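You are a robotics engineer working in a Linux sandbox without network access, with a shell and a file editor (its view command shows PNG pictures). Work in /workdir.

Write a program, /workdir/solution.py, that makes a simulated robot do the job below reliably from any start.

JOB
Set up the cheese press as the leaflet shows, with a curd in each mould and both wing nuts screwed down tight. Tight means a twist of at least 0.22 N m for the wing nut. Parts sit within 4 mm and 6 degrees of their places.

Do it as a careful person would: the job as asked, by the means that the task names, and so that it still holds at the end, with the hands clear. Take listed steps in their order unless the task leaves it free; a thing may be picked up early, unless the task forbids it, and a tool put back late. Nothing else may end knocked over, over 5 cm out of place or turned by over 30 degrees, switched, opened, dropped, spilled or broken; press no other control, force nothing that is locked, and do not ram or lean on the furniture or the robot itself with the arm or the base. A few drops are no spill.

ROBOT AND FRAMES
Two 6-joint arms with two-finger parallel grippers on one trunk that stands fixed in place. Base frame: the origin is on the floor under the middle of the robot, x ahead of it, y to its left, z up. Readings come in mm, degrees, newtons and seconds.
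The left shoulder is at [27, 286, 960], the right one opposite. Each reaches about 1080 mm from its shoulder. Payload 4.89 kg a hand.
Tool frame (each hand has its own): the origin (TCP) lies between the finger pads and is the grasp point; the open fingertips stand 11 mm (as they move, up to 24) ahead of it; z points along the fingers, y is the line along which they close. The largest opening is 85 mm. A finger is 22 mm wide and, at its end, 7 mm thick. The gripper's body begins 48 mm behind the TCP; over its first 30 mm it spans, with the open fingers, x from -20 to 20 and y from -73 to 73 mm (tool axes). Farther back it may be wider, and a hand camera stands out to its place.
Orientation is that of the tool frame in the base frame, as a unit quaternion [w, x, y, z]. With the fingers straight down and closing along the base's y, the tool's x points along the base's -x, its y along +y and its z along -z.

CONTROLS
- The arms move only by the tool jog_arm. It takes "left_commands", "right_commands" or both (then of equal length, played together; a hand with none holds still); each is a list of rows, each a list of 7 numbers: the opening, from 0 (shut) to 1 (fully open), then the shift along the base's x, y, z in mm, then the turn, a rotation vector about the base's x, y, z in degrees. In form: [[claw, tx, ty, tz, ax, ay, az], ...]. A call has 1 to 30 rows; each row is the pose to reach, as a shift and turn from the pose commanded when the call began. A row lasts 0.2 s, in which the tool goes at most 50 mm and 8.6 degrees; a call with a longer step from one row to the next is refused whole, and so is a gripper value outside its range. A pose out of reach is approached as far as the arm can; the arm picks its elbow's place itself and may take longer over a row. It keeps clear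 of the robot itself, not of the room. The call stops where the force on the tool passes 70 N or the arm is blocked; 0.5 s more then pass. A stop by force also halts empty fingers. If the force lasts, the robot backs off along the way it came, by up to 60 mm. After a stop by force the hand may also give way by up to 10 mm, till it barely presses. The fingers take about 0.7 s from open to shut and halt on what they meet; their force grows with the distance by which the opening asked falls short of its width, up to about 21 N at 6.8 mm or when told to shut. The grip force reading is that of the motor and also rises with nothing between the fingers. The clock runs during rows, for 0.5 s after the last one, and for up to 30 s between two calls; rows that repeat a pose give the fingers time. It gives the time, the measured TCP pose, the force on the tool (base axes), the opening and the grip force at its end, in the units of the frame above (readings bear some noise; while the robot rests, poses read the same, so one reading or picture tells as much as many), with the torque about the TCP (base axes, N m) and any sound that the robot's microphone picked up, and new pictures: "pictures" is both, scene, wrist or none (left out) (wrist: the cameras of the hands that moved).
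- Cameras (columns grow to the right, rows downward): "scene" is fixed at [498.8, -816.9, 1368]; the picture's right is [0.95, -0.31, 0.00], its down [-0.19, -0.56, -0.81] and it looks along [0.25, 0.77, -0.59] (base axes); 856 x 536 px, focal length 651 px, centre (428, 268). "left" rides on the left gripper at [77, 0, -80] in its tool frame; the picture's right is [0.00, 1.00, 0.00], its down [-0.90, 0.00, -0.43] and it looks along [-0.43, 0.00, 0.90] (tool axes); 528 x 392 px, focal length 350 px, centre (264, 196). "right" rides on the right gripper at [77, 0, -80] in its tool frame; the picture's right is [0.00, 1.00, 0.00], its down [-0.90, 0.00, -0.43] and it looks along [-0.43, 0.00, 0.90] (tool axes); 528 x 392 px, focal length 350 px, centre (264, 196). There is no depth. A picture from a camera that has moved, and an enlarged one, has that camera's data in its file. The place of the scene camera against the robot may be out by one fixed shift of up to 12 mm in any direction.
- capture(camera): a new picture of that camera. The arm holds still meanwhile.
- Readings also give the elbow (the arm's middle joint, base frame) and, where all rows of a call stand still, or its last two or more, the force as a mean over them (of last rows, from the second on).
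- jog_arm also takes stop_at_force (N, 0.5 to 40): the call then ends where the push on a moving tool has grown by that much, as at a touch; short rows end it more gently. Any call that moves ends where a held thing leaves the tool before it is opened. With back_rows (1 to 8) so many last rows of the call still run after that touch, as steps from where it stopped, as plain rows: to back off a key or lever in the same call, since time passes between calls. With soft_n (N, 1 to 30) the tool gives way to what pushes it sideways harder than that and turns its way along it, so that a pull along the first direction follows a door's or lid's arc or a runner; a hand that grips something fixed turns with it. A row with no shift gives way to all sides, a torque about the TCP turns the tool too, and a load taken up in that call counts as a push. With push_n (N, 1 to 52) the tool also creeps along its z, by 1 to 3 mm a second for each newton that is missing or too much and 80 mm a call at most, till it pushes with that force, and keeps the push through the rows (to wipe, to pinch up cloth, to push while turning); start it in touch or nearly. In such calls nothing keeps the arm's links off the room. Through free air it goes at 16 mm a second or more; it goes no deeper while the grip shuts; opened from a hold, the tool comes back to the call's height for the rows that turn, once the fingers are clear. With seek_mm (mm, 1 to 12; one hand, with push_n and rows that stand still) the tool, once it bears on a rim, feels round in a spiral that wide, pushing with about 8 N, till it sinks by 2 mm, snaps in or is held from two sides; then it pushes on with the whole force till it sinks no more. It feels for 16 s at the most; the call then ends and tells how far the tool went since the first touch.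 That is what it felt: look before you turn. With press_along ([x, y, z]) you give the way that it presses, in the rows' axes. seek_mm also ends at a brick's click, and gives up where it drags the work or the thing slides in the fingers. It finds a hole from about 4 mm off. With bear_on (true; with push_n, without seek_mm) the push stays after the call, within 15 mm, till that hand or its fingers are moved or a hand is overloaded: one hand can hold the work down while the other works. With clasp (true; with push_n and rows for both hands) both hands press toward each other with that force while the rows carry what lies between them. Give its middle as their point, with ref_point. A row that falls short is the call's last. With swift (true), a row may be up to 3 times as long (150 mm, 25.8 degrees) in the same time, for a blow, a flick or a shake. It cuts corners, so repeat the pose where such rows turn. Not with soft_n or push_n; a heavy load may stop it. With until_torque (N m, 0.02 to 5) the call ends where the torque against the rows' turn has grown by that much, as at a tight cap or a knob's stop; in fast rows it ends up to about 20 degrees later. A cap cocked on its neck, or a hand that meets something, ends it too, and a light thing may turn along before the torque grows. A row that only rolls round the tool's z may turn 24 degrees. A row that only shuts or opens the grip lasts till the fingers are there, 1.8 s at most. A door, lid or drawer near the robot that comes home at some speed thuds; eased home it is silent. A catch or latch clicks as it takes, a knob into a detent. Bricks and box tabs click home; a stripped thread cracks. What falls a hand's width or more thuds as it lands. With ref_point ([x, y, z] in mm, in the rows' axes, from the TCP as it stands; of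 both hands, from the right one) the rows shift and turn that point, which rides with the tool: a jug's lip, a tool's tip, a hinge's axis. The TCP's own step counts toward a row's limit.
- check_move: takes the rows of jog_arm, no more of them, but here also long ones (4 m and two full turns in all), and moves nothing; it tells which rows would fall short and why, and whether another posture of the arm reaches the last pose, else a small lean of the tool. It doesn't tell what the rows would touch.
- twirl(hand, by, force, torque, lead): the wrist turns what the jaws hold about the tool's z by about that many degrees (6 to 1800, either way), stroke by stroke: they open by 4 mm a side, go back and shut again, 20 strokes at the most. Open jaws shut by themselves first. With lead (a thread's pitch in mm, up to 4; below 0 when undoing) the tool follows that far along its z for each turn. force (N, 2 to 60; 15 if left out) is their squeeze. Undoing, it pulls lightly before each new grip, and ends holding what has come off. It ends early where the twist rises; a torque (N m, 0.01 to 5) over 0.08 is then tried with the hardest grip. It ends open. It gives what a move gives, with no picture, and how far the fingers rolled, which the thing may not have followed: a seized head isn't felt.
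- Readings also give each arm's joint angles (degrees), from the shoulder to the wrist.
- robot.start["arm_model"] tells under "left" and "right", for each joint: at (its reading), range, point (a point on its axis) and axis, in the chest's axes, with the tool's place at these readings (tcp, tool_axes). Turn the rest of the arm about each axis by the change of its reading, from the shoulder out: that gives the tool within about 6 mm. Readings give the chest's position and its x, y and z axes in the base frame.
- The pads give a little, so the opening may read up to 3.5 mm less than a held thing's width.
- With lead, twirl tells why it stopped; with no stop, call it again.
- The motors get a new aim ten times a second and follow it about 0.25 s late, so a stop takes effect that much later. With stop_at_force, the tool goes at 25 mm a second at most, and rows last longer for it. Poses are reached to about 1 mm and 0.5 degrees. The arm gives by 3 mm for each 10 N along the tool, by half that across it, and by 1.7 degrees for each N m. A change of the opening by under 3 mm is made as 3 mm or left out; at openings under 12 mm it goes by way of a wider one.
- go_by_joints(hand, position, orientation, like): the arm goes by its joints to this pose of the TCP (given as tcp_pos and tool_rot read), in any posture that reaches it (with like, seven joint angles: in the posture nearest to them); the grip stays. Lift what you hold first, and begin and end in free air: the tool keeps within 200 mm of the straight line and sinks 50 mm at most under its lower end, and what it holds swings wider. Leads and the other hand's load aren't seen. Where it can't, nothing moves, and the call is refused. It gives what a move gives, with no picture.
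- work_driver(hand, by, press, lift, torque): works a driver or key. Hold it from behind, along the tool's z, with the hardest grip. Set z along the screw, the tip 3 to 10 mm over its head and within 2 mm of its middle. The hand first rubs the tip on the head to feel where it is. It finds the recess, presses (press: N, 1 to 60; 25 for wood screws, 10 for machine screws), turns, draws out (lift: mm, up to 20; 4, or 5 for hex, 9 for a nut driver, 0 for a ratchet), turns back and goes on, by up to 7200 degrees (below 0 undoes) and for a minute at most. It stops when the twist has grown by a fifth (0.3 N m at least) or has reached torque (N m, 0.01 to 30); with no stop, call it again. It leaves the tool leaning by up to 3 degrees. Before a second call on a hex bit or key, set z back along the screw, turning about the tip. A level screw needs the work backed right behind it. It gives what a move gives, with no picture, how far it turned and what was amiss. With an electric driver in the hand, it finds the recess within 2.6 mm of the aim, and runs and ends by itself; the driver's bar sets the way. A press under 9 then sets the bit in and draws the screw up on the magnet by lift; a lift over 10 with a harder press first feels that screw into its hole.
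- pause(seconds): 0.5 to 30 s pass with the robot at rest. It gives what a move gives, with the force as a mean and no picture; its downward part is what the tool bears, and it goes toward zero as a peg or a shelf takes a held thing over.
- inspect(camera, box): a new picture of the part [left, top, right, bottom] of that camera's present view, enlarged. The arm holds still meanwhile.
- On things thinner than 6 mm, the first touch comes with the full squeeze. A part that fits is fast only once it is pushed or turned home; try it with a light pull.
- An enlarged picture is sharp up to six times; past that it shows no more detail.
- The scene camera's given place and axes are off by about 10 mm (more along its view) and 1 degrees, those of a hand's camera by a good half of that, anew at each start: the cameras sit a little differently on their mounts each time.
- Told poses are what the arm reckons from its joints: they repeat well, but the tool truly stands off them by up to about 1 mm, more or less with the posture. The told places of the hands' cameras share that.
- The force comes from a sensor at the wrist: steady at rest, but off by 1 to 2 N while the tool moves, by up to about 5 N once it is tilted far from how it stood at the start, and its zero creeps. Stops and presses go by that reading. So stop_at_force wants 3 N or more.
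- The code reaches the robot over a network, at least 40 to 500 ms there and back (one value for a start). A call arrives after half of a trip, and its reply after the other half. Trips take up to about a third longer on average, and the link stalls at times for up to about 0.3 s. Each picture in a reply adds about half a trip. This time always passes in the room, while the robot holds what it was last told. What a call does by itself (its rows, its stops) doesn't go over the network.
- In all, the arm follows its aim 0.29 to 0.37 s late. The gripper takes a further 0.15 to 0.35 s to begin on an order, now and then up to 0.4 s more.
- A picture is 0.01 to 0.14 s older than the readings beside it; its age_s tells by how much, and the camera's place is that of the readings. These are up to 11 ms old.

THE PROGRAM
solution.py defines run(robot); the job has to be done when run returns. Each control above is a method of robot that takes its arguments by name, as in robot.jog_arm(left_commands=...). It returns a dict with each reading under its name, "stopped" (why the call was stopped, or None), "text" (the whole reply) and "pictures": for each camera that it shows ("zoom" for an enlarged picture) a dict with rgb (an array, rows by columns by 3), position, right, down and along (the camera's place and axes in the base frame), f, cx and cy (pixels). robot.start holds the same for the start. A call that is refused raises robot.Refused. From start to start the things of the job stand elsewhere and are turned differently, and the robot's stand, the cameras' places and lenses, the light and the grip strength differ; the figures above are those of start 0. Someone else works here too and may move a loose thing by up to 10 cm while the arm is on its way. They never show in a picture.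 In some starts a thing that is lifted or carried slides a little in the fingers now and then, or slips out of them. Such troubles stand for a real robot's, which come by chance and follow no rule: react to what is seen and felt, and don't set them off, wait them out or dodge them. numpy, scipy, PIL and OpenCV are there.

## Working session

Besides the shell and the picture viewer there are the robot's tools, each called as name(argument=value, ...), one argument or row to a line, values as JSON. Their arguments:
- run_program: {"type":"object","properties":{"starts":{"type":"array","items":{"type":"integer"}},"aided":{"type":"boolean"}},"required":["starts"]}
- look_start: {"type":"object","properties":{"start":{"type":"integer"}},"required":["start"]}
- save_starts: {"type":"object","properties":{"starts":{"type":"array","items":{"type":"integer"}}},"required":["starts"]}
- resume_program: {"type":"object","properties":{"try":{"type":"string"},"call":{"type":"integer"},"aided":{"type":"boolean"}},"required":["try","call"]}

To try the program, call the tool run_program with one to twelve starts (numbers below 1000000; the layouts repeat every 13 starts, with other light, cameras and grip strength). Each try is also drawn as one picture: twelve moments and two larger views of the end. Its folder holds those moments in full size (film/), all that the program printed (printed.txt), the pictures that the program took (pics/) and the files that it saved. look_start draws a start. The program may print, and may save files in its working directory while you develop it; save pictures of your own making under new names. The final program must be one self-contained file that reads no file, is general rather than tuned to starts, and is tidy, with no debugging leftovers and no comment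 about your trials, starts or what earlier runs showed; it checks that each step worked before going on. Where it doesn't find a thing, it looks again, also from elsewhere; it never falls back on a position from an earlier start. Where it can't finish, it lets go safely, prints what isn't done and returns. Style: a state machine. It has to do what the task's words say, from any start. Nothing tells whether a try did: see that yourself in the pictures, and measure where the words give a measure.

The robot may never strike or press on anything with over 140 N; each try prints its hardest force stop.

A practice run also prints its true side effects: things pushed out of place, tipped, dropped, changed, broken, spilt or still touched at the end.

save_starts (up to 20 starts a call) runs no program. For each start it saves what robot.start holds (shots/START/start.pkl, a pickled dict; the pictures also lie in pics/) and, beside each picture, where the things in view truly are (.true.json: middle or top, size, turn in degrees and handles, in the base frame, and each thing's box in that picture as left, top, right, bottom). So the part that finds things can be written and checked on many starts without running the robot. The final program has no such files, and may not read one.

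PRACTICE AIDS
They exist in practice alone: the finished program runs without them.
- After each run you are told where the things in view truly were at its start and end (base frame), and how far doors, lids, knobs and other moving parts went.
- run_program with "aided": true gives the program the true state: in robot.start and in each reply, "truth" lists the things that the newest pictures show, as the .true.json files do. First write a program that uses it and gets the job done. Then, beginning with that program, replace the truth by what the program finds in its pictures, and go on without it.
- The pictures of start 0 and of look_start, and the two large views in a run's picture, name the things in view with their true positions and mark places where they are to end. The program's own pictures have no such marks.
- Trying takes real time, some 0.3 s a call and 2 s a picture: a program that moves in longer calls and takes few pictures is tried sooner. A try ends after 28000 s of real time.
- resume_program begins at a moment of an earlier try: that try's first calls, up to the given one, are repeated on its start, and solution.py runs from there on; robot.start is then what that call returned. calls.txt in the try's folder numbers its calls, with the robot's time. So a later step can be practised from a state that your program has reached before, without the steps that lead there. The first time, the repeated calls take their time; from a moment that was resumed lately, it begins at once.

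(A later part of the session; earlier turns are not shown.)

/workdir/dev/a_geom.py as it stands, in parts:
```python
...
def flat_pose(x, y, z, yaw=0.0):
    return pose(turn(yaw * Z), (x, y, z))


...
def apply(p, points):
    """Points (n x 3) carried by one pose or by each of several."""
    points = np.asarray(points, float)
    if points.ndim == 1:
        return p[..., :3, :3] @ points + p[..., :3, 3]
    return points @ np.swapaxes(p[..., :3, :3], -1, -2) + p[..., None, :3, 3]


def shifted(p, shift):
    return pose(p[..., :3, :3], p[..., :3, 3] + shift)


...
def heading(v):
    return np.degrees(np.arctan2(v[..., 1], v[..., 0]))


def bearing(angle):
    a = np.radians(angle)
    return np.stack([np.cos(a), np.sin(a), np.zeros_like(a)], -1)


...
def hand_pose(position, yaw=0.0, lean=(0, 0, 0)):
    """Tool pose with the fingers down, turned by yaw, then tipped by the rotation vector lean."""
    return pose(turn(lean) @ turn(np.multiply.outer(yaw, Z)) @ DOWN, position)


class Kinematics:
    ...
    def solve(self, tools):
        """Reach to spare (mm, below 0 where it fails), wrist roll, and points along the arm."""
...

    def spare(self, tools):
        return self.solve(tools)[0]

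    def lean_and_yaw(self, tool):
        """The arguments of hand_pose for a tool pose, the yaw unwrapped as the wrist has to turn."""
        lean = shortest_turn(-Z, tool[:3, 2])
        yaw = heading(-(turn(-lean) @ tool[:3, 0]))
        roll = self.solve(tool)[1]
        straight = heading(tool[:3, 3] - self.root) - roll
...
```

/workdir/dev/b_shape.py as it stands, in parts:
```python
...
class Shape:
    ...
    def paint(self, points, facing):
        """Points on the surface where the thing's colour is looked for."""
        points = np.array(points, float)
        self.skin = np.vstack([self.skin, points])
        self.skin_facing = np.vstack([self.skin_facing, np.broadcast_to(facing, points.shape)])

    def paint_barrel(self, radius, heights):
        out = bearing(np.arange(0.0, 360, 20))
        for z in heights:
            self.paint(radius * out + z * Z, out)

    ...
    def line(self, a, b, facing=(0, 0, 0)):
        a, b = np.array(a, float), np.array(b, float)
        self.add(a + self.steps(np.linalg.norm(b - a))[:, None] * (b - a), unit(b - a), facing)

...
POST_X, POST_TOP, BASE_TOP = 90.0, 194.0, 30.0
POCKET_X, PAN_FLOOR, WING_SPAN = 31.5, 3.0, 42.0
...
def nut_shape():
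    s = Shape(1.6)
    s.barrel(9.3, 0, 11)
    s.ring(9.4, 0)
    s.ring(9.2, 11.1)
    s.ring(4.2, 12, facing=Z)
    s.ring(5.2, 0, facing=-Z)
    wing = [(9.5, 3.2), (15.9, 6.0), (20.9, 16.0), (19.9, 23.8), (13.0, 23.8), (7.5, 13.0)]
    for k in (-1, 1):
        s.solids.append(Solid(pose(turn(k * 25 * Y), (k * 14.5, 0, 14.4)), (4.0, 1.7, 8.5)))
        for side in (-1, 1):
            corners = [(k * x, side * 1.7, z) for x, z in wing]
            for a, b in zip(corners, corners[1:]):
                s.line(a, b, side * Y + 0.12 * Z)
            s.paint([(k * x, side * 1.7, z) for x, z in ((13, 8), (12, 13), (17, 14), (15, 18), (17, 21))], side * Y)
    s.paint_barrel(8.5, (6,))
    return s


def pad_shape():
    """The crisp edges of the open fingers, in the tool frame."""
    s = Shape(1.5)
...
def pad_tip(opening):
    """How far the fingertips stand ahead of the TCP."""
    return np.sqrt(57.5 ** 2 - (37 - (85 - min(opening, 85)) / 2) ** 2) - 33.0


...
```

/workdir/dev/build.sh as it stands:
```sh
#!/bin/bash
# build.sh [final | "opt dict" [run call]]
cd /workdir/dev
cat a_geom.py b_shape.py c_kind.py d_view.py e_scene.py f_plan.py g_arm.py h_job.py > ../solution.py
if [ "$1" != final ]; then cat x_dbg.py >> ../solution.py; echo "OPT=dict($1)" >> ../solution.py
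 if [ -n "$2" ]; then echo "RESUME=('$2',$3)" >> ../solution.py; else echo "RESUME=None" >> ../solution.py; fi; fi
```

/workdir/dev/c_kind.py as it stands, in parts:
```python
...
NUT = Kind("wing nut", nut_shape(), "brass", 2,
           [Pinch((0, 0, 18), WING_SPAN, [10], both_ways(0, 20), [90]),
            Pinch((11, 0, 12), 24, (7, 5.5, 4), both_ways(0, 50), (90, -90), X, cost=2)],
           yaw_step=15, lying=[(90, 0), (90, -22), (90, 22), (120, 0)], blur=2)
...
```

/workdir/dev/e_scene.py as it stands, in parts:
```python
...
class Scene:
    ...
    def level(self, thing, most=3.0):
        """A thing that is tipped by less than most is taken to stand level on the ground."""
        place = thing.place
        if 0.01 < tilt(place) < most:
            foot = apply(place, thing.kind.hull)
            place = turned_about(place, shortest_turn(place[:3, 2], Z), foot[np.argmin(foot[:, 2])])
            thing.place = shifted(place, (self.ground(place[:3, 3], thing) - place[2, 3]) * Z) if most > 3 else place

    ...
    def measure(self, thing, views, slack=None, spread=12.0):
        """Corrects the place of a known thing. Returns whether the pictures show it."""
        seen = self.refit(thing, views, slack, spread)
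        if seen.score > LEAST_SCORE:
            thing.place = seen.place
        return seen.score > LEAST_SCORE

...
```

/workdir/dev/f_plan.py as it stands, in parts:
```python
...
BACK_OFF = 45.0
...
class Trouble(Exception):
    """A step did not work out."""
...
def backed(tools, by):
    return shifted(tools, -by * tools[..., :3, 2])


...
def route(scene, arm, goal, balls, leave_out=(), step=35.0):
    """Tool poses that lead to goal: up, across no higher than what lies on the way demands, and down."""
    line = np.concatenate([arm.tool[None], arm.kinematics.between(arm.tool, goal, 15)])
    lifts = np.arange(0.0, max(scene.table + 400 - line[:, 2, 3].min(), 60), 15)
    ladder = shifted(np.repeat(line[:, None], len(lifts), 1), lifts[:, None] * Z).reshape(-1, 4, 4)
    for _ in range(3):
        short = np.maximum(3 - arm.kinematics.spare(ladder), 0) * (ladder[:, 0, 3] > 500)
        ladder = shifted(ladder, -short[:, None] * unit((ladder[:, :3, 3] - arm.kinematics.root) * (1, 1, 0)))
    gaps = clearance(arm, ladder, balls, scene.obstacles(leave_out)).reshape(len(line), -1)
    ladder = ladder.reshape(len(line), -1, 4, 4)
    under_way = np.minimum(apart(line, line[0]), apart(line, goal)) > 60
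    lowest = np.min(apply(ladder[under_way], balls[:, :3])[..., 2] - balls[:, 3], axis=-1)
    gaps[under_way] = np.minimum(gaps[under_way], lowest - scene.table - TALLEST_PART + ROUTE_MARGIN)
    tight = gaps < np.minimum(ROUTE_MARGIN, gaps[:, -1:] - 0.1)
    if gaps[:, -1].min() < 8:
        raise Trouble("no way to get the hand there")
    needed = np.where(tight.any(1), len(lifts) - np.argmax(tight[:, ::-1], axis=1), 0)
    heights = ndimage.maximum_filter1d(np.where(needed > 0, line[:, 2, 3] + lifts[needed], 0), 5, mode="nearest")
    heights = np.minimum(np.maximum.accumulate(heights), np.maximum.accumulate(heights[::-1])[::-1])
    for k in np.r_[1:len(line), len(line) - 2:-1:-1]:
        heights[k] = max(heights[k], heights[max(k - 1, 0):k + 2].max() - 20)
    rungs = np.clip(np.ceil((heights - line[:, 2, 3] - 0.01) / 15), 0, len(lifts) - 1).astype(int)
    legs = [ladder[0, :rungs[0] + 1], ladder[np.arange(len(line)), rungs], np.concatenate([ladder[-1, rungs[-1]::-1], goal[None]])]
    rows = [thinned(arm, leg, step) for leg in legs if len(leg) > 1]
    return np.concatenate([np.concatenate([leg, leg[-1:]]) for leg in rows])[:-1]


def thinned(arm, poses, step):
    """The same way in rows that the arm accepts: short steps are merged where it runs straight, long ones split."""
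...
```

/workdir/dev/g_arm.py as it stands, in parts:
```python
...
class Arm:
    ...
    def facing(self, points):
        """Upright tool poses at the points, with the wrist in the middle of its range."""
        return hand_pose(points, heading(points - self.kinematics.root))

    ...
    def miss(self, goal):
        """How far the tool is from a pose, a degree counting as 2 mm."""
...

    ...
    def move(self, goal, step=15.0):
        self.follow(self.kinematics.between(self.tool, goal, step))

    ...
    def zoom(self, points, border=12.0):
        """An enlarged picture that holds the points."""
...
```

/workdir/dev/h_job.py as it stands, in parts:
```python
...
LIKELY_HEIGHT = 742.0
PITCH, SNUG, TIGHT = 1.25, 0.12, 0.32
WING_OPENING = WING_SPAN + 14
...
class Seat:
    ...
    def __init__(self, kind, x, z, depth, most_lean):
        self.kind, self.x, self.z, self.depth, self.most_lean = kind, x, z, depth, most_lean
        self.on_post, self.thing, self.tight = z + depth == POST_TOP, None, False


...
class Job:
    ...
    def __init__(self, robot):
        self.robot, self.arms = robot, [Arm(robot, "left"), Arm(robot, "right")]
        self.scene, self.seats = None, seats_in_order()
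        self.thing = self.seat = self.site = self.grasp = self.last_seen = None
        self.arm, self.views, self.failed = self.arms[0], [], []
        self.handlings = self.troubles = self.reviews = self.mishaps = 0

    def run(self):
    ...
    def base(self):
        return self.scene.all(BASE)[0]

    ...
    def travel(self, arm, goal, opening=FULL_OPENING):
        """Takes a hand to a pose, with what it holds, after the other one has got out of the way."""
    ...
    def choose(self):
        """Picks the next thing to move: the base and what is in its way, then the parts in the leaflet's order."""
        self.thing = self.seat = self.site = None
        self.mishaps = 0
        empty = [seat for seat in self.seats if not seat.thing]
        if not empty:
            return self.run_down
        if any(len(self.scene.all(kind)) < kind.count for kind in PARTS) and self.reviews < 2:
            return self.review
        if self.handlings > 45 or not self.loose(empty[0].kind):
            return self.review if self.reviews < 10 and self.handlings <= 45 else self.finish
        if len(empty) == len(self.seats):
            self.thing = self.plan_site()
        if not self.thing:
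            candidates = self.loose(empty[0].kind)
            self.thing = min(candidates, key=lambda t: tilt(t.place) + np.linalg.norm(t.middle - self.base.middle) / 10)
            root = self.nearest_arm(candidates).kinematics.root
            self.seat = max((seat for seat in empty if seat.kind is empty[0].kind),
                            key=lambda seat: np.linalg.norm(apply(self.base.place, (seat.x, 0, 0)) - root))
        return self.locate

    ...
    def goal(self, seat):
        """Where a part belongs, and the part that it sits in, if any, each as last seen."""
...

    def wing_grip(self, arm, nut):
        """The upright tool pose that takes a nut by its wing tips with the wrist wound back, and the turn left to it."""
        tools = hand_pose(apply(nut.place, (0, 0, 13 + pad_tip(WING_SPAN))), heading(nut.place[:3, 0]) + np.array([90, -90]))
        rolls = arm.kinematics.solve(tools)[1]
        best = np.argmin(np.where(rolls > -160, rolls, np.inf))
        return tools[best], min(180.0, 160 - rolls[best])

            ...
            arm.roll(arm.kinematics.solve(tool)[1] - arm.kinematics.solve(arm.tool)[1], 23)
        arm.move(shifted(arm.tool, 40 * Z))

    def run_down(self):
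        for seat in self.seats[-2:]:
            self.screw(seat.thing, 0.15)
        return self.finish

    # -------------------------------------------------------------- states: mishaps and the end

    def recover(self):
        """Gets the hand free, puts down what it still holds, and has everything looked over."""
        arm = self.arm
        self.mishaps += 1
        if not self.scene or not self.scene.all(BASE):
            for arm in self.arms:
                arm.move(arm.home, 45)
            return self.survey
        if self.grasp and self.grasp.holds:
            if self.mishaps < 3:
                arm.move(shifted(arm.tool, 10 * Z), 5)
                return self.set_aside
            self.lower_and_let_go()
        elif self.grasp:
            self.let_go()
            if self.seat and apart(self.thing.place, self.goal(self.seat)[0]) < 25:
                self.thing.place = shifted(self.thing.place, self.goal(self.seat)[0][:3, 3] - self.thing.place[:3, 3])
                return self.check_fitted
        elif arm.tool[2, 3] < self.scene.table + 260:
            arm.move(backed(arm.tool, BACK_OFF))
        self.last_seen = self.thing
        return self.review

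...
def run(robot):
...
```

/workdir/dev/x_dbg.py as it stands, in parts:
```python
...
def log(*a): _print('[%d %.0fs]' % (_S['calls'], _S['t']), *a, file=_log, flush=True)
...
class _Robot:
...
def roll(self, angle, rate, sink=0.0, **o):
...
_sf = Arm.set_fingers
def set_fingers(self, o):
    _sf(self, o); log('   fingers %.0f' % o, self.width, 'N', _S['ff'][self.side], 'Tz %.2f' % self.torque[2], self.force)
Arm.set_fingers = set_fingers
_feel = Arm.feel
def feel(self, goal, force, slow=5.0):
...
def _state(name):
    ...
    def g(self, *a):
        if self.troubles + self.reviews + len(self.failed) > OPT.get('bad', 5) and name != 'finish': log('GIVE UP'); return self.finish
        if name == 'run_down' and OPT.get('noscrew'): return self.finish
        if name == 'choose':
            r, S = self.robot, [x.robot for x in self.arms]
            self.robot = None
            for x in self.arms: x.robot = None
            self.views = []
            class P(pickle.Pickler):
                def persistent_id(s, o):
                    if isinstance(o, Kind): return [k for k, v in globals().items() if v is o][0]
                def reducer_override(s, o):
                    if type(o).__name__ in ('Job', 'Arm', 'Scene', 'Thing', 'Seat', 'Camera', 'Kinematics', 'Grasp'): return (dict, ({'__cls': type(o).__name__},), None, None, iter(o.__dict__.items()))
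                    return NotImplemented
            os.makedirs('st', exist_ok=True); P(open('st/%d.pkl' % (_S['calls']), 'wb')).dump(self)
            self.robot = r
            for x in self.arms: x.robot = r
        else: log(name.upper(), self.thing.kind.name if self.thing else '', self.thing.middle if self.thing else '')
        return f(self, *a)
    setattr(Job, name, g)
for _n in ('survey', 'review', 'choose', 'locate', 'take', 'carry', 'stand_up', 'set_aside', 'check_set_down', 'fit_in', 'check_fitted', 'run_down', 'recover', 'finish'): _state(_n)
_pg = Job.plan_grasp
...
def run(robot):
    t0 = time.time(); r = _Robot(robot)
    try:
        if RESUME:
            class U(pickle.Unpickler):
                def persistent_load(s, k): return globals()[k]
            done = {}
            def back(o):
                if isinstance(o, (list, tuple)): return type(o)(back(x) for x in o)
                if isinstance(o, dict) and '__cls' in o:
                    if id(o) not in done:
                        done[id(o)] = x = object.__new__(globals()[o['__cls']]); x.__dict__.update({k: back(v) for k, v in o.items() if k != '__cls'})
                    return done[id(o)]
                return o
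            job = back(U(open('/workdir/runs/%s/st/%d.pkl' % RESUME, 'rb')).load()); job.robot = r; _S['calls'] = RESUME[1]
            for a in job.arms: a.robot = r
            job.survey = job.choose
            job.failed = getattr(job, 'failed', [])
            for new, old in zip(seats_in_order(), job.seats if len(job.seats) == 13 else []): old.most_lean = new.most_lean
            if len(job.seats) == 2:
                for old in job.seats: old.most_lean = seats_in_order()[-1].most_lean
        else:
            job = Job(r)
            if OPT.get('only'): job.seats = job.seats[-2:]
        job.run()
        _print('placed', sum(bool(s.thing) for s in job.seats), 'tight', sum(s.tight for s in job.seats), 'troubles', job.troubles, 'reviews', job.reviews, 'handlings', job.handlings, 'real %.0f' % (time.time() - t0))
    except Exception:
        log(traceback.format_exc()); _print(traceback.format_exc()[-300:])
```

View /workdir/runs/018_start0/film.png

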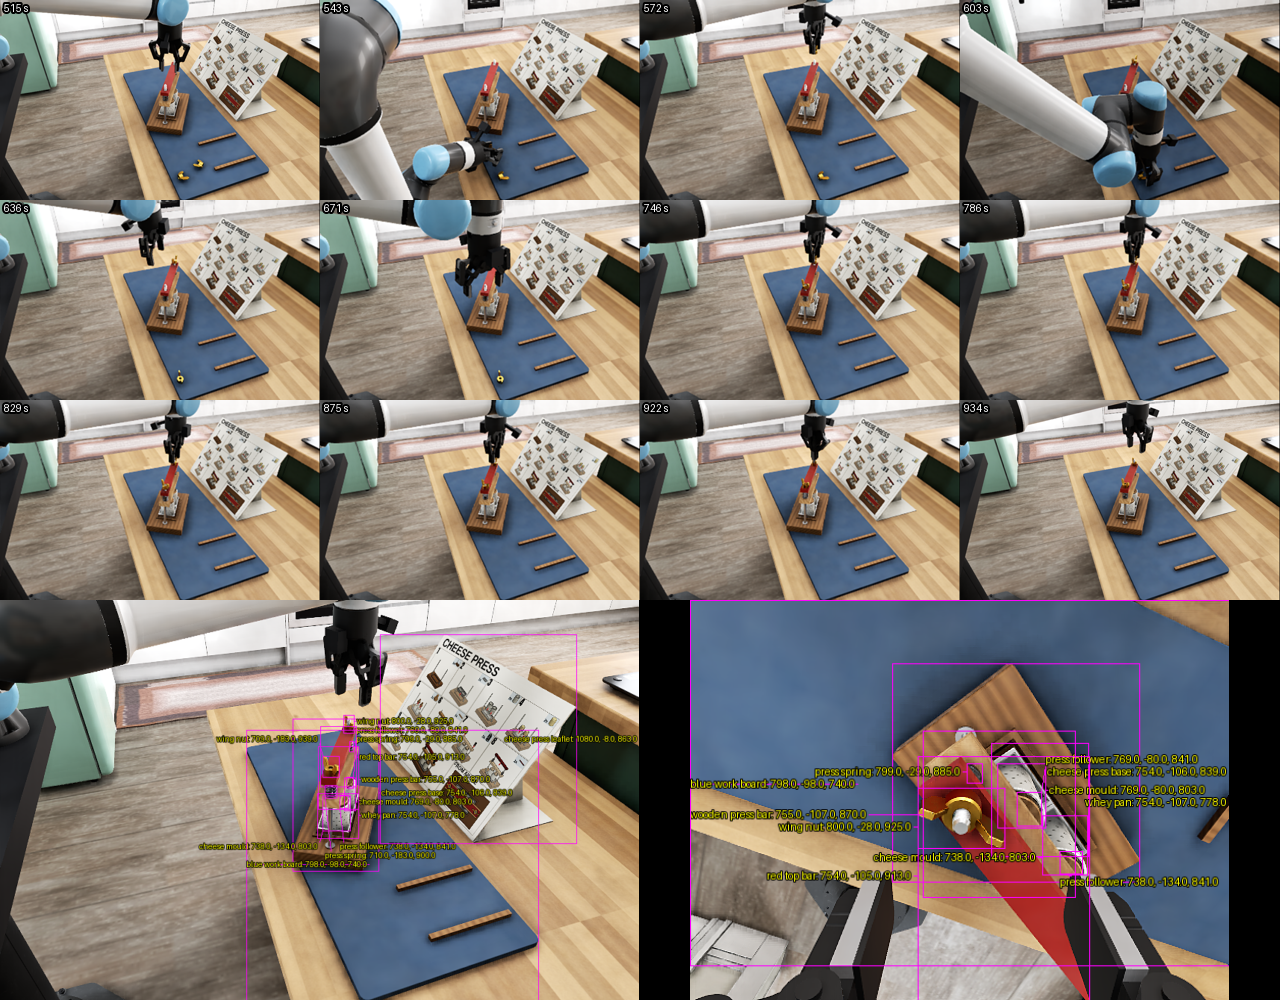

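```bash
cd /workdir && ls runs | head -30; ls *.png /tmp/*.png 2>/dev/null | head -40; ls runs/001*/pics | head -30; sed -n 1,75p dev/d_view.py >/dev/null; grep -n "def fit" -A75 dev/d_view.py
```

```text
002_start0
003_start7
004_start7
005_start1
005_start2
005_start3
005_start4
006_start0
006_start10
006_start11
006_start12
006_start5
006_start6
006_start7
006_start8
006_start9
007_start8
008_start7
009_start7
010_start0
011_start0
012_start0
012_start6
013_start0
014_start0
015_start0
016_start0
017_start0
018_start0
/tmp/det0.png
/tmp/det1.png
/tmp/det10.png
/tmp/det11.png
/tmp/det12.png
/tmp/det2.png
/tmp/det3.png
/tmp/det4.png
/tmp/det5.png
/tmp/det6.png
/tmp/det7.png
/tmp/det8.png
/tmp/det9.png
/tmp/m.png
/tmp/m2.png
/tmp/ov0.png
/tmp/ov1.png
/tmp/ov2.png
209:def fit(shape, guess, views, slack=FREE, reaches=(3.0, 2.0, 1.2, 0.8), blockers=(), axes=np.eye(3)):
210-    """Moves a shape until its edges lie on those in the pictures. slack is how far it may stray, along axes."""
211-    frame = np.kron(np.eye(2), axes)
212-    stiffness = frame @ np.diag(1 / np.square(np.array(slack, float))) @ frame.T
213-    place, result = guess, Fit(guess)
214-    middle = shape.points.mean(0)
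215-    for reach in reaches:
216-        about = apply(place, middle)
217-        found = [m for m in (view.measure(shape, place, reach, blockers) for view in views) if m]
218-        if not found:
219-            return Fit(place)
220-        rows = np.vstack([motion_rows(m[0], m[1], about) for m in found])
221-        offsets, strength = (np.concatenate([m[k] for m in found]) for k in (2, 3))
222-        window, pixel = (np.concatenate([np.full(len(m[2]), m[k]) for m in found]) for k in (4, 5))
223-        strayed = np.r_[about - apply(guess, middle), turn_vector(place[:3, :3] @ guess[:3, :3].T)]
224-        weights = strength / (0.6 + pixel + 0.3 * reach) ** 2
225-        step, information = robust_step(rows, offsets, weights, window, stiffness, -stiffness @ strayed)
226-        place = nudge(place, step, about)
227-        near = np.exp(-((offsets - rows @ step) / (0.5 + 0.6 * pixel)) ** 2)
228-        result = Fit(place, float(np.mean(strength * near)), len(offsets), np.sqrt(np.diag(np.linalg.inv(information))))
229-    return result
230-
231-
232-def calibrate_on_fingers(camera, views):
233-    """Finds how the camera is shifted on its mount from where the open fingers show."""
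234-    camera.fix = np.eye(4)
235-    shifts = grid(np.arange(-14, 15, 1.5), np.arange(-14, 15, 1.5), np.arange(-20, 21, 2.5))
236-    score = sum(view.edge_match(PADS, view.tool, -shifts @ view.told[:3, :3].T, 0.8, False)[0] for view in views)
237-    camera.fix = pose(position=shifts[np.argmax(score)])
238-    adjust(views, [], (2.5, 1.5, 1.0))
239-
240-
241-def adjust(views, things, reaches):
242-    """Fits the cameras' mounts and the places of some level things together, on the open fingers and those things."""
243-    cameras = list(dict.fromkeys(view.camera for view in views))
244-    count = 6 * (len(cameras) + len(things))
245-    slack = np.array([10, 10, 10, 0.6, 0.6, 0.6] * len(cameras) + [20, 20, 20, 0.02, 0.02, 20] * len(things))
246-    for reach in reaches:
247-        parts = []
248-        for view in views:
249-            targets = [(view.measure(PADS, view.tool, reach / 2, fingers=False), 3.0, None)]
250-            for k, thing in enumerate(things):
251-                targets.append((view.measure(thing.kind.shape, thing.place, reach), 0.3, k))
252-            for found, weight, k in targets:
253-                if found:
254-                    points, gradient, offsets, strength, window, pixel = found
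255-                    rows = np.zeros((len(points), count // 6, 6))
256-                    rows[:, cameras.index(view.camera)] = (
257-                        -motion_rows(points, gradient, view.eye) @ np.kron(np.eye(2), view.place[:3, :3]))
258-                    if k is not None:
259-                        rows[:, len(cameras) + k] = motion_rows(points, gradient, things[k].place[:3, 3])
260-                    parts.append((rows.reshape(-1, count), offsets, weight * strength / (0.3 + pixel + 0.3 * reach) ** 2,
261-                                  np.full(len(points), window)))
262-        strayed = np.concatenate([np.r_[c.fix[:3, 3], turn_vector(c.fix[:3, :3])] for c in cameras] + [np.zeros(6 * len(things))])
263-        steps = robust_step(*map(np.concatenate, zip(*parts)), np.diag(slack ** -2.0), -strayed / slack ** 2)[0].reshape(-1, 6)
264-        for camera, step in zip(cameras, steps):
265-            camera.fix = camera.fix @ pose(turn(step[3:]), step[:3])
266-        for thing, step in zip(things, steps[len(cameras):]):
267-            thing.place = nudge(thing.place, step, thing.place[:3, 3])ls: cannot access 'runs/001*/pics': No such file or directory
```

```bash
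cd /workdir && ls runs/002_start0/pics | head -40; ls runs/003_start7/pics | head; sed -n 1,208p dev/d_view.py
```

```text
000_left.json
000_left.png
000_right.json
000_right.png
000_scene.json
000_scene.png
001_zoom.json
001_zoom.png
002_zoom.json
002_zoom.png
003_zoom.json
003_zoom.png
004_zoom.json
004_zoom.png
005_zoom.json
005_zoom.png
006_zoom.json
006_zoom.png
007_zoom.json
007_zoom.png
008_zoom.json
008_zoom.png
000_left.json
000_left.png
000_right.json
000_right.png
000_scene.json
000_scene.png
003_left.json
003_left.png
004_zoom.json
004_zoom.png


# ---------------------------------------------------------------- pictures and edge fitting

MOUNT = pose(turn(-25.44 * Y) @ turn(90 * Z), (77, 0, -80))


# Bounds on ln(red / green), ln(green / blue) and brightness, after the colour cast is taken out.
COLOURS = {
    "blue": ((-0.5, -0.12), (-0.5, -0.08), (25, 220)),
    "wood": ((0.06, 0.48), (0.17, 0.68), (45, 300)),
    "white": ((-0.08, 0.07), (-0.08, 0.15), (90, 300)),
    "cream": ((-0.05, 0.12), (0.05, 0.5), (80, 300)),
    "red": ((0.55, 3.0), (-0.3, 0.4), (25, 220)),
    "brass": ((-0.05, 0.6), (0.55, 4.0), (25, 300)),
    "steel": ((-0.12, 0.14), (-0.13, 0.14), (0, 170)),
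}


class Camera:
    """How a camera truly sits, as a correction to its told pose, and the gains that undo its colour cast."""

    def __init__(self):
        self.fix, self.gain = np.eye(4), np.ones(3)

    def balance(self, views):
        """Sets the gains so that the blue board and the wooden table get their usual hues."""
        pixels = np.vstack([view.rgb[::4, ::4].reshape(-1, 3) for view in views]).astype(float)
        red, blue = pixels[:, 0], pixels[:, 2]
        board, table = pixels[(blue > 1.25 * red) & (blue > 50)], pixels[(red > 1.5 * blue) & (red > 150)]
        if min(len(board), len(table)) > 100:
            gain = np.sqrt((64, 88, 120) / np.median(board, 0) * (205, 160, 100) / np.median(table, 0))
            self.gain = gain / gain.mean()


def sample(image, pixels):
    return cv2.remap(image, np.ascontiguousarray(pixels, np.float32), None, cv2.INTER_LINEAR)


class View:
    """One picture, with the tool pose and opening at which a hand camera took it."""

    def __init__(self, picture, camera, opening=None):
        self.rgb, self.camera = picture["rgb"], camera
        self.f, self.centre = picture["f"], np.array([picture["cx"], picture["cy"]]) - 0.5
        axes = np.array([picture["right"], picture["down"], picture["along"]], float).T
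        self.told = pose(Rotation.from_matrix(axes).as_matrix(), picture["position"])
        self.tool = self.told @ inverse(MOUNT)
        self.size = np.array(self.rgb.shape[1::-1])
        self.gripper = [] if opening is None else [solid.moved(self.tool) for solid in finger_solids(opening)]
        self.cache = {}

    @property
    def place(self):
        return self.told @ self.camera.fix

    @property
    def eye(self):
        return self.place[:3, 3]

    def project(self, points):
        """Pixels and depths of points in the base frame."""
        place = self.place
        local = (points - place[:3, 3]) @ place[:3, :3]
        depth = np.maximum(local[..., 2], 1.0)
        return self.centre + self.f * local[..., :2] / depth[..., None], depth

    def sweep(self, points, shifts):
        """Pixels of every point under every shift."""
        place = self.place
        points, shifts = np.float32((points - place[:3, 3]) @ place[:3, :3]), np.float32(shifts @ place[:3, :3])
        x, y, depth = (points[:, k] + shifts[:, k, None] for k in range(3))
        scale = np.float32(self.f) / np.maximum(depth, 1)
        return cv2.merge([x * scale + np.float32(self.centre[0]), y * scale + np.float32(self.centre[1])])

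    def inside(self, pixels, border=2):
        return np.all((pixels >= border) & (pixels <= self.size - 1 - border), axis=-1)

    def blurred(self, sigma):
        sigma = 0.7 * 1.6 ** max(0, round(np.log(sigma / 0.7) / np.log(1.6)))
        if sigma not in self.cache:
            self.cache[sigma] = cv2.GaussianBlur(self.rgb.astype(np.float32), (0, 0), sigma)
        return self.cache[sigma]

    def free(self):
        """A picture that is 1 where the gripper is not in the way."""
        if "free" not in self.cache:
            spots = np.stack(np.meshgrid(*(np.arange(1.5, n, 4) for n in self.size)), -1)
            rays = np.dstack([(spots - self.centre) / self.f, np.ones(spots.shape[:2])]).reshape(-1, 3)
            covered = hidden(apply(self.place, 200 * rays), self.eye, self.gripper, 2.0).reshape(spots.shape[:2])
            self.cache["free"] = cv2.resize(1 - covered.astype(np.float32), tuple(self.size))
        return self.cache["free"]

    def tint(self, colour):
        """A picture of how well each pixel has that colour, from 0 to 1."""
        if colour not in self.cache:
            red, green, blue = np.moveaxis(self.blurred(0.7) * self.camera.gain.astype(np.float32) + 8, 2, 0)
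            values = np.log(red / green), np.log(green / blue), (red + green + blue) / 3
            self.cache[colour] = np.prod([np.clip(0.5 + np.minimum(v - low, high - v) / soft, 0, 1) for v, (low, high), soft
                                          in zip(values, COLOURS[colour], (0.05, 0.06, 30))], axis=0)
        return self.cache[colour]

    def grain(self, blur):
        """A smaller picture of which way the edges run within blur pixels (as a doubled angle), and its scale."""
        level = max(0, round(np.log(blur / 1.6) / np.log(1.5)))
        if ("grain", level) not in self.cache:
            scale = 1.5 ** -int(level)
            small = cv2.resize(self.blurred(0.7), None, fx=scale, fy=scale, interpolation=cv2.INTER_AREA)
            across, down = (cv2.Sobel(np.log(small + 30), -1, k, 1 - k, scale=1 / 8) for k in (1, 0))
            xx, yy, xy = ((a * b).sum(2) for a, b in ((across, across), (down, down), (across, down)))
            field = np.dstack([xx - yy, 2 * xy]) / (xx + yy + 0.07 ** 2)[..., None]
            self.cache["grain", level] = 1.3 * cv2.GaussianBlur(field, (0, 0), 1.3), scale
        return self.cache["grain", level]

    def edge_match(self, shape, place, shifts, blur, fingers=True):
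        """For each shift of a shape: how many of its edge points lie on edges, and how many are in sight."""
        points, tangents = shape.outline(apply(inverse(place), self.eye))
        every = 1 + len(points) // 60
        points, tangents = apply(place, points[::every]), tangents[::every] @ place[:3, :3].T
        pixels, depth = self.project(points)
        x, y = unit(self.project(points + tangents)[0] - pixels).T
        field, scale = self.grain(blur * self.f / depth.mean())
        pixels = self.sweep(points, shifts)
        seen = sample(self.free(), pixels) if fingers else self.inside(pixels)
        field = sample(field, (pixels + 0.5) * scale - 0.5)
        return np.array([(field[..., 0] * seen) @ (y * y - x * x) - (field[..., 1] * seen) @ (2 * x * y), seen.sum(1)]) / len(x)

    def colour_match(self, shape, colour, place, shifts, blockers=()):
        """For each shift of a shape: how much of its skin has the colour, and how much is in sight."""
        eye = apply(inverse(place), self.eye)
        points = apply(place, shape.skin[np.sum(shape.skin_facing * unit(eye - shape.skin), 1) > 0.25])
        points = points[~hidden(points, self.eye, blockers, 1.0)]
        if not len(points):
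            return np.zeros((2, len(shifts)))
        pixels = self.sweep(points, shifts)
        seen = sample(self.free(), pixels)
        return np.array([np.sum(sample(self.tint(colour), pixels) * seen, 1), np.sum(seen, 1)])

    def outline(self, shape, place, blockers=(), fingers=True):
        """The edge points of a shape that this picture can show: points, pixels, normals and depths."""
        points, tangents = shape.outline(apply(inverse(place), self.eye))
        points, tangents = apply(place, points), tangents @ place[:3, :3].T
        pixels, depth = self.project(points)
        along = self.project(points + 0.5 * tangents)[0] - pixels
        keep = self.inside(pixels, 3) & (np.linalg.norm(along, axis=1) * depth / self.f > 0.1)
        keep[keep] = ~hidden(points[keep], self.eye, blockers, 1.0)
        if fingers:
            keep[keep] = ~hidden(points[keep], self.eye, self.gripper, 1.0)
        return points[keep], pixels[keep], unit(along[keep, ::-1] * (1, -1)), depth[keep]

    def nearest_edges(self, pixels, normals, reach):
        """Offset (pixels) and strength (0 to 1) of the best edge within reach along each normal."""
        step = reach / 6
        offsets = np.arange(-8, 9) * step
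        spots = pixels[:, None] + offsets[:, None] * normals[:, None]
        image, aside = self.blurred(0.9 * step), max(1.2, step) * normals[:, None, ::-1] * (1, -1)
        profile = sum(cv2.remap(image, (spots + k * aside).astype(np.float32), None, cv2.INTER_CUBIC,
                                borderMode=cv2.BORDER_REPLICATE) for k in (-1, 0, 1)) / 3
        slope = np.linalg.norm(profile[:, 2:] - profile[:, :-2], axis=2) * max(1.0, 0.8 / step)
        left, middle, right = slope[:, :-2], slope[:, 1:-1], slope[:, 2:]
        strength = np.where((middle >= left) & (middle > right), middle ** 2 / (middle ** 2 + 14.0 ** 2), 0)
        best = np.argmax(strength * middle ** 0.25 * np.exp(-(offsets[2:-2] / reach) ** 2), axis=1)
        pick = np.arange(len(pixels)), best
        bend = np.minimum(left[pick] - 2 * middle[pick] + right[pick], -1e-6)
        return offsets[2:-2][best] + step * np.clip(0.5 * (left[pick] - right[pick]) / bend, -1, 1), strength[pick]

    def measure(self, shape, place, reach, blockers=(), fingers=True):
        """How far (mm) each edge lies from where it is expected, and how that depends on a shift of its point."""
        points, pixels, normals, depth = self.outline(shape, place, blockers, fingers)
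        if len(points) < 4:
            return None
        pixel = np.median(depth) / self.f
        offset, strength = self.nearest_edges(pixels, normals, max(reach / pixel, 1.8))
        slant = -np.sum(normals * (pixels - self.centre), axis=1) / self.f
        gradient = np.c_[normals, slant] @ self.place[:3, :3].T
        return points, gradient, offset * depth / self.f, strength, max(reach, 1.8 * pixel), pixel


def nudge(place, step, about):
    return shifted(turned_about(place, step[3:], about), step[:3])


def motion_rows(points, gradient, about):
    """Change of each edge's offset with a shift and with a turn about a point."""
    return np.c_[gradient, np.radians(np.cross(points - about, gradient))]


def robust_step(rows, offsets, weights, reach, stiffness, pull):
    """Least squares with outliers left out and a prior: stiffness (matrix) times the step wants to be pull."""
    step = np.zeros(rows.shape[1])
    for width in (1.5, 1.0, 0.7, 0.5):
        w = weights * np.maximum(1 - ((offsets - rows @ step) / (width * reach)) ** 2, 0) ** 2
        information = (rows.T * w) @ rows + stiffness
        step = np.linalg.solve(information, (rows.T * w) @ offsets + pull)
    return step, information


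class Fit:
    """A fitted pose, the share of its edges that were found, how many were looked for, and its spread."""

    def __init__(self, place, support=0.0, count=0, spread=np.full(6, np.inf)):
        self.place, self.support, self.count, self.spread = place, support, count, spread


FLAT = (20, 20, 1.0, 0.02, 0.02, 20)
FREE = (20, 20, 20, 20, 20, 20)
```

```bash
cd /workdir && python3 dev/mont.py /tmp/m.png 2 640 runs/002_start0/pics/001_zoom.png runs/002_start0/pics/002_zoom.png runs/002_start0/pics/003_zoom.png runs/002_start0/pics/004_zoom.png
```

```text
(no output)
```

View /tmp/m.png

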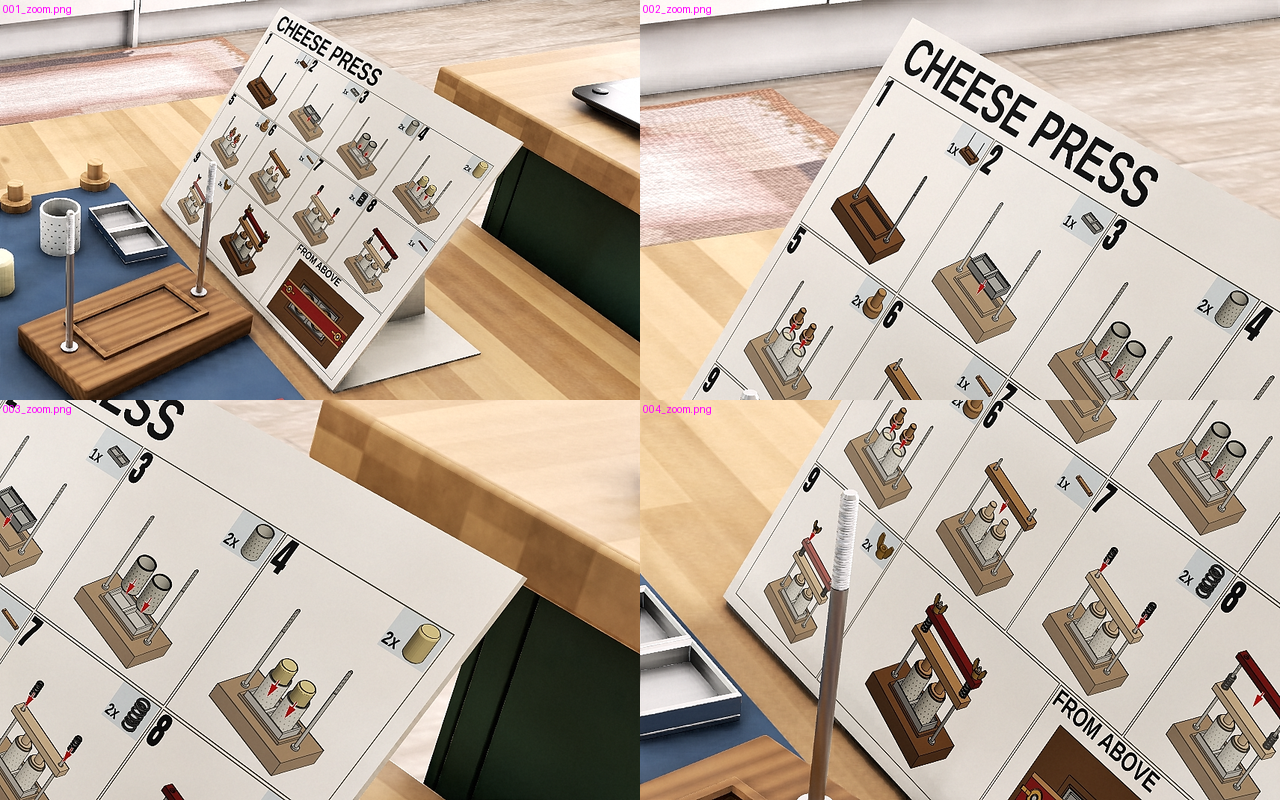

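```bash
cd /workdir/dev && grep -n "def paint" -A12 b_shape.py | head -40 && python3 - <<'E'
def sub(f, old, new):
    s=open(f).read(); assert s.count(old)==1, (f, old, s.count(old)); open(f,'w').write(s.replace(old,new))
sub('b_shape.py','''    s.paint_barrel(8.5, (6,))
    return s


def pad_shape''','''    s.paint_barrel(8.5, (6,))
    s.paint(7.3 * bearing(np.arange(0.0, 360, 30)) + 11 * Z, Z)
    return s


def pad_shape''')
s=open('h_job.py').read()
old=s[s.index("    def wing_grip("):s.index("    # -------------------------------------------------------------- states: mishaps")]
new='''    def choose_nut(self):
        """Picks the higher of the nuts that are not tight; they go down in turns, so that the bars stay level."""
        slack = [seat for seat in self.seats if seat.kind is NUT and not seat.tight]
        if not slack or self.strokes > 120:
            return self.finish
        self.seat = max(slack, key=lambda seat: seat.thing.place[2, 3])
        self.thing = self.seat.thing
        return self.reach_nut

    def wing_grip(self, arm):
        """The upright tool pose that takes the nut by its wing tips with the wrist wound back, and the turn left."""
        place = self.thing.place
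        tools = hand_pose(apply(place, (0, 0, 8 + pad_tip(WING_SPAN))), heading(place[:3, 0]) + np.array([90, -90]))
        rolls = arm.kinematics.solve(tools)[1]
        best = np.argmin(np.where(rolls > -155, rolls, np.inf))
        return tools[best], min(180.0, 155 - rolls[best])

    def look_at_nut(self, slack, spread):
        """Corrects the place of the nut on its post."""
        nut = self.thing
        if not self.scene.measure(nut, [self.arm.zoom(apply(nut.place, NUT.hull))], (*slack, 0.05, 0.05, 10), spread):
            raise Trouble("the wing nut is not where it was")

    def reach_nut(self):
        """Brings the open fingers down round the wings."""
        ease = lambda arm: min(arm.kinematics.spare(arm.facing(self.thing.middle + 50 * Z)), 20) - 5 * arm.parked
        arm = max(self.arms, key=ease)
        self.travel(arm, shifted(self.wing_grip(arm)[0], 30 * Z), WING_OPENING)
        self.look_at_nut((1, 1, 0.5), 3)
        arm.move(shifted(self.wing_grip(arm)[0], 20 * Z))
        if (arm.feel(self.wing_grip(arm)[0], 5) or 0) > 2.5:
            raise Trouble("the fingers do not get round the wing nut")
        return self.turn_nut

    def turn_nut(self):
        """One stroke of up to half a turn: fast while the nut runs freely, slowly up to the full twist after that."""
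        arm, seat, nut = self.arm, self.seat, self.thing
        other, = [other for other in self.seats if other.kind is NUT and other is not seat]
        self.strokes += 1
        tool, angle = self.wing_grip(arm)
        arm.set_fingers(0)
        if abs(arm.width - WING_SPAN) > 3:
            raise Trouble("the fingers are not on the wing tips")
        rate, twist = (4, TIGHT) if seat.snug else (15, SNUG)
        before = arm.tool
        stopped = arm.roll(angle, rate, PITCH * angle / 360, until_torque=twist)
        turned = (heading(before[:3, 0]) - heading(arm.tool[:3, 0]) + 20) % 360 - 20
        resists = bool(stopped) and "torque" in stopped and abs(arm.width - WING_SPAN) < 3
        nut.place = flat_pose(*nut.place[:2, 3], nut.place[2, 3] - PITCH * turned / 360, heading(nut.place[:3, 0]) - turned)
        seat.tight, seat.snug = resists and seat.snug, resists or seat.snug
        other.tight &= turned < 30
        arm.set_fingers(WING_OPENING)
        floor = min(self.base.place[2, 3] + BAR_TOP + 0.5, other.thing.place[2, 3] - 0.3)
        if seat.tight or nut.place[2, 3] < floor and not other.tight or self.strokes > 120:
            arm.move(shifted(arm.tool, 30 * Z))
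            return self.choose_nut
        return self.wind_back

    def wind_back(self):
        """Turns the open hand back for the next stroke."""
        arm = self.arm
        arm.roll(arm.kinematics.solve(self.wing_grip(arm)[0])[1] - arm.kinematics.solve(arm.tool)[1], 23)
        self.look_at_nut((0.2, 0.2, 0.15), 1)
        if arm.miss(self.wing_grip(arm)[0]) > 1.5:
            arm.move(self.wing_grip(arm)[0])
        return self.turn_nut

'''
sub('h_job.py',old,new)
sub('h_job.py',"            return self.run_down\n","            return self.choose_nut\n")
sub('h_job.py',"self.on_post, self.thing, self.tight = z + depth == POST_TOP, None, False","self.on_post, self.thing, self.snug, self.tight = z + depth == POST_TOP, None, False, False")
sub('h_job.py',"self.handlings = self.troubles = self.reviews = self.mishaps = 0","self.handlings = self.troubles = self.reviews = self.mishaps = self.strokes = 0")
sub('h_job.py',"PITCH, SNUG, TIGHT = 1.25, 0.12, 0.32","BAR_TOP, PITCH, SNUG, TIGHT = 174.0, 1.25, 0.12, 0.32")
sub('h_job.py','''        elif arm.tool[2, 3] < self.scene.table + 260:
            arm.move(backed(arm.tool, BACK_OFF))
''','''        elif arm.tool[2, 3] < self.scene.table + 260:
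            arm.set_fingers(max(arm.width, arm.asked, WING_OPENING * (self.strokes > 0)))
            arm.move(backed(arm.tool, BACK_OFF))
''')
sub('x_dbg.py',"'run_down', 'recover'","'choose_nut', 'reach_nut', 'recover'")
sub('x_dbg.py',"name == 'run_down'","name == 'choose_nut'")
sub('x_dbg.py',"            job.failed = getattr(job, 'failed', [])\n","            job.failed = getattr(job, 'failed', []); job.strokes = getattr(job, 'strokes', 0)\n            for st in job.seats: st.snug = getattr(st, 'snug', False)\n")
sub('x_dbg.py',"    _sf(self, o); log(","    _sf(self, o)\n    if not (_S['job'] and _S['job'].strokes): log(")
sub('x_dbg.py',"        job.run()\n","        _S['job'] = job\n        job.run()\n")
# reach-only measure for routes
sub('a_geom.py','''    def spare(self, tools):
        return self.solve(tools)[0]
''','''    def spare(self, tools):
        return self.solve(tools)[0]

    def overreach(self, tools):
        """How far the poses lie beyond the stretched arm."""
        knuckle = self.solve(tools)[2][..., 4, :]
        return np.linalg.norm(knuckle - self.root, axis=-1) - self.upper - self.fore
''')
sub('f_plan.py',"short = np.maximum(3 - arm.kinematics.spare(ladder), 0) * (ladder[:, 0, 3] > 500)","short = np.maximum(3 + arm.kinematics.overreach(ladder), 0)")
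sub('f_plan.py',"    legs = [ladder[0, :rungs[0] + 1], ladder[np.arange(len(line)), rungs], np.concatenate([ladder[-1, rungs[-1]::-1], goal[None]])]\n",
"    legs = [np.concatenate([line[:1], ladder[0, :rungs[0] + 1]]), ladder[np.arange(len(line)), rungs],\n            np.concatenate([ladder[-1, rungs[-1]::-1], goal[None]])]\n")
sub('f_plan.py',"    rows = [thinned(arm, leg, step) for leg in legs if len(leg) > 1]\n","    rows = [thinned(arm, leg, step) for leg in legs if len(leg) > 2 or np.ptp(leg, axis=0).max() > 1e-6]\n")
E
ls ../runs/018_start0/st; ./build.sh "" 018_start0 339
```

```text
76:    def paint(self, points, facing):
77-        """Points on the surface where the thing's colour is looked for."""
78-        points = np.array(points, float)
79-        self.skin = np.vstack([self.skin, points])
80-        self.skin_facing = np.vstack([self.skin_facing, np.broadcast_to(facing, points.shape)])
81-
82:    def paint_barrel(self, radius, heights):
83-        out = bearing(np.arange(0.0, 360, 20))
84-        for z in heights:
85-            self.paint(radius * out + z * Z, out)
86-
87:    def paint_disc(self, radius, z, facing, count=8):
88-        self.paint(radius * bearing(np.arange(count) * 360 / count) + z * Z, facing)
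89-
90:    def paint_grid(self, xs, ys, z, facing):
91-        self.paint([(x, y, z) for x in xs for y in ys], facing)
92-
93-    def steps(self, length, least=2):
94-        count = max(least, int(round(length / self.spacing)))
95-        return (np.arange(count) + 0.5) / count
96-
97-    def line(self, a, b, facing=(0, 0, 0)):
98-        a, b = np.array(a, float), np.array(b, float)
99-        self.add(a + self.steps(np.linalg.norm(b - a))[:, None] * (b - a), unit(b - a), facing)
100-
101-    def loop(self, corners):
102-        for a, b in zip(corners, np.roll(corners, 1, axis=0)):
244.pkl
259.pkl
276.pkl
323.pkl
339.pkl
```

resume_program(
  try="018_start0",
  call=339,
  aided=true,
)

```text
start 0: the program ran to its end; ended at 715 s after 0 calls; force stops 0; side effects: none; picture: runs/019_start0/film.png
truly, at the start (base frame, mm): cheese press base middle [823.0, -83.0, 839.0], turned -164.0 degrees; whey pan middle [896.0, 125.0, 750.0], turned -88.0 degrees; cheese mould middle [696.0, 168.0, 771.0], turned 144.0 degrees; fresh curd middle [703.0, 61.0, 766.0], turned 173.0 degrees; press follower middle [780.0, 248.0, 761.0], turned 16.0 degrees; press spring middle [702.0, -288.0, 757.0], turned 72.0 degrees; cheese mould middle [806.0, 131.0, 771.0], turned 131.0 degrees; fresh curd middle [710.0, 252.0, 766.0], turned 100.0 degrees; press follower middle [906.0, 273.0, 761.0], turned 161.0 degrees; press spring middle [950.0, -280.0, 757.0], turned 129.0 degrees; wooden press bar middle [826.0, -352.0, 758.0], turned -88.0 degrees; red top bar middle [906.0, -349.0, 757.0], turned -88.0 degrees; wing nut middle [690.0, -407.0, 751.0], turned 97.0 degrees; wing nut middle [753.0, -380.0, 751.0], turned -142.0 degrees; blue work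 board middle [798.0, -98.0, 740.0], turned -88.0 degrees
truly, at the end (base frame, mm): cheese press base middle [755.0, -106.0, 839.0], turned 60.0 degrees; whey pan middle [754.0, -106.0, 778.0], turned -120.0 degrees; cheese mould middle [770.0, -79.0, 803.0], turned 69.0 degrees; press follower middle [738.0, -133.0, 841.0], turned 61.0 degrees; cheese mould middle [738.0, -134.0, 803.0], turned 101.0 degrees; press follower middle [770.0, -79.0, 841.0], turned 56.0 degrees; press spring middle [711.0, -183.0, 889.0], turned 69.0 degrees; wooden press bar middle [756.0, -106.0, 867.0], turned -120.0 degrees; red top bar middle [755.0, -106.0, 910.0], turned 60.0 degrees; wing nut middle [710.0, -184.0, 935.0], turned 105.0 degrees; blue work board middle [798.0, -98.0, 740.0], turned -88.0 degrees; cheese press leaflet middle [1080.0, -8.0, 863.0], turned -88.0 degrees
ecent call last):
  File "solution.py", line 2144, in run
    job = back(U(open('/workdir/runs/%s/st/%d.pkl' % RESUME, 'rb')).load()); job.robot = r; _S['calls'] = RESUME[1]
               ~~~~~~~~~~~~~~~~~~~~~~~~~~~~~~~~~~~~~~~~~~~~~~~~~~~~~~~~~^^
AttributeError: 'dict' object has no attribute 'g'
```

```bash
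cd /workdir/runs/019_start0 && cut -c1-150 log.txt | grep -v '^  ' | grep -v -E "feel left None|CHOOSE_NUT" | head -120
```

```text
[0 0s] Traceback (most recent call last):
AttributeError: 'dict' object has no attribute 'g'
```

```bash
cd /workdir/dev && python3 - <<'E'
def sub(f, old, new):
    s=open(f).read(); assert s.count(old)==1, (f, old, s.count(old)); open(f,'w').write(s.replace(old,new))
sub('x_dbg.py',"                def persistent_load(s, k): return globals()[k]\n","                def persistent_load(s, k): return globals()[k]\n                def find_class(s, m, n): return (lambda *a: None) if n == 'getattr' else super().find_class(m, n)\n")
E
./build.sh "" 018_start0 339
```

```text
(no output)
```

resume_program(
  try="018_start0",
  call=339,
  aided=true,
)

```text
start 0: the program ran to its end; ended at 1229 s after 258 calls; force stops 0; side effects: none; picture: runs/020_start0/film.png
truly, at the start (base frame, mm): cheese press base middle [823.0, -83.0, 839.0], turned -164.0 degrees; whey pan middle [896.0, 125.0, 750.0], turned -88.0 degrees; cheese mould middle [696.0, 168.0, 771.0], turned 144.0 degrees; fresh curd middle [703.0, 61.0, 766.0], turned 173.0 degrees; press follower middle [780.0, 248.0, 761.0], turned 16.0 degrees; press spring middle [702.0, -288.0, 757.0], turned 72.0 degrees; cheese mould middle [806.0, 131.0, 771.0], turned 131.0 degrees; fresh curd middle [710.0, 252.0, 766.0], turned 100.0 degrees; press follower middle [906.0, 273.0, 761.0], turned 161.0 degrees; press spring middle [950.0, -280.0, 757.0], turned 129.0 degrees; wooden press bar middle [826.0, -352.0, 758.0], turned -88.0 degrees; red top bar middle [906.0, -349.0, 757.0], turned -88.0 degrees; wing nut middle [690.0, -407.0, 751.0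], turned 97.0 degrees; wing nut middle [753.0, -380.0, 751.0], turned -142.0 degrees; blue work board middle [798.0, -98.0, 740.0], turned -88.0 degrees
truly, at the end (base frame, mm): cheese press base middle [776.0, -127.0, 839.0], turned 45.0 degrees; whey pan middle [775.0, -127.0, 778.0], turned -135.0 degrees; cheese mould middle [797.0, -105.0, 803.0], turned 54.0 degrees; press follower middle [752.0, -149.0, 841.0], turned 45.0 degrees; press spring middle [840.0, -65.0, 888.0], turned -105.0 degrees; cheese mould middle [752.0, -150.0, 803.0], turned 86.0 degrees; press follower middle [797.0, -105.0, 841.0], turned 41.0 degrees; press spring middle [712.0, -189.0, 889.0], turned 54.0 degrees; wooden press bar middle [776.0, -127.0, 867.0], turned -136.0 degrees; red top bar middle [775.0, -126.0, 910.0], turned 45.0 degrees; wing nut middle [712.0, -190.0, 928.0], turned 80.0 degrees; wing nut middle [839.0, -63.0, 927.0], turned -65.0 degrees
placed 13 tight 0 troubles 3 reviews 3 handlings 16 real 923
```

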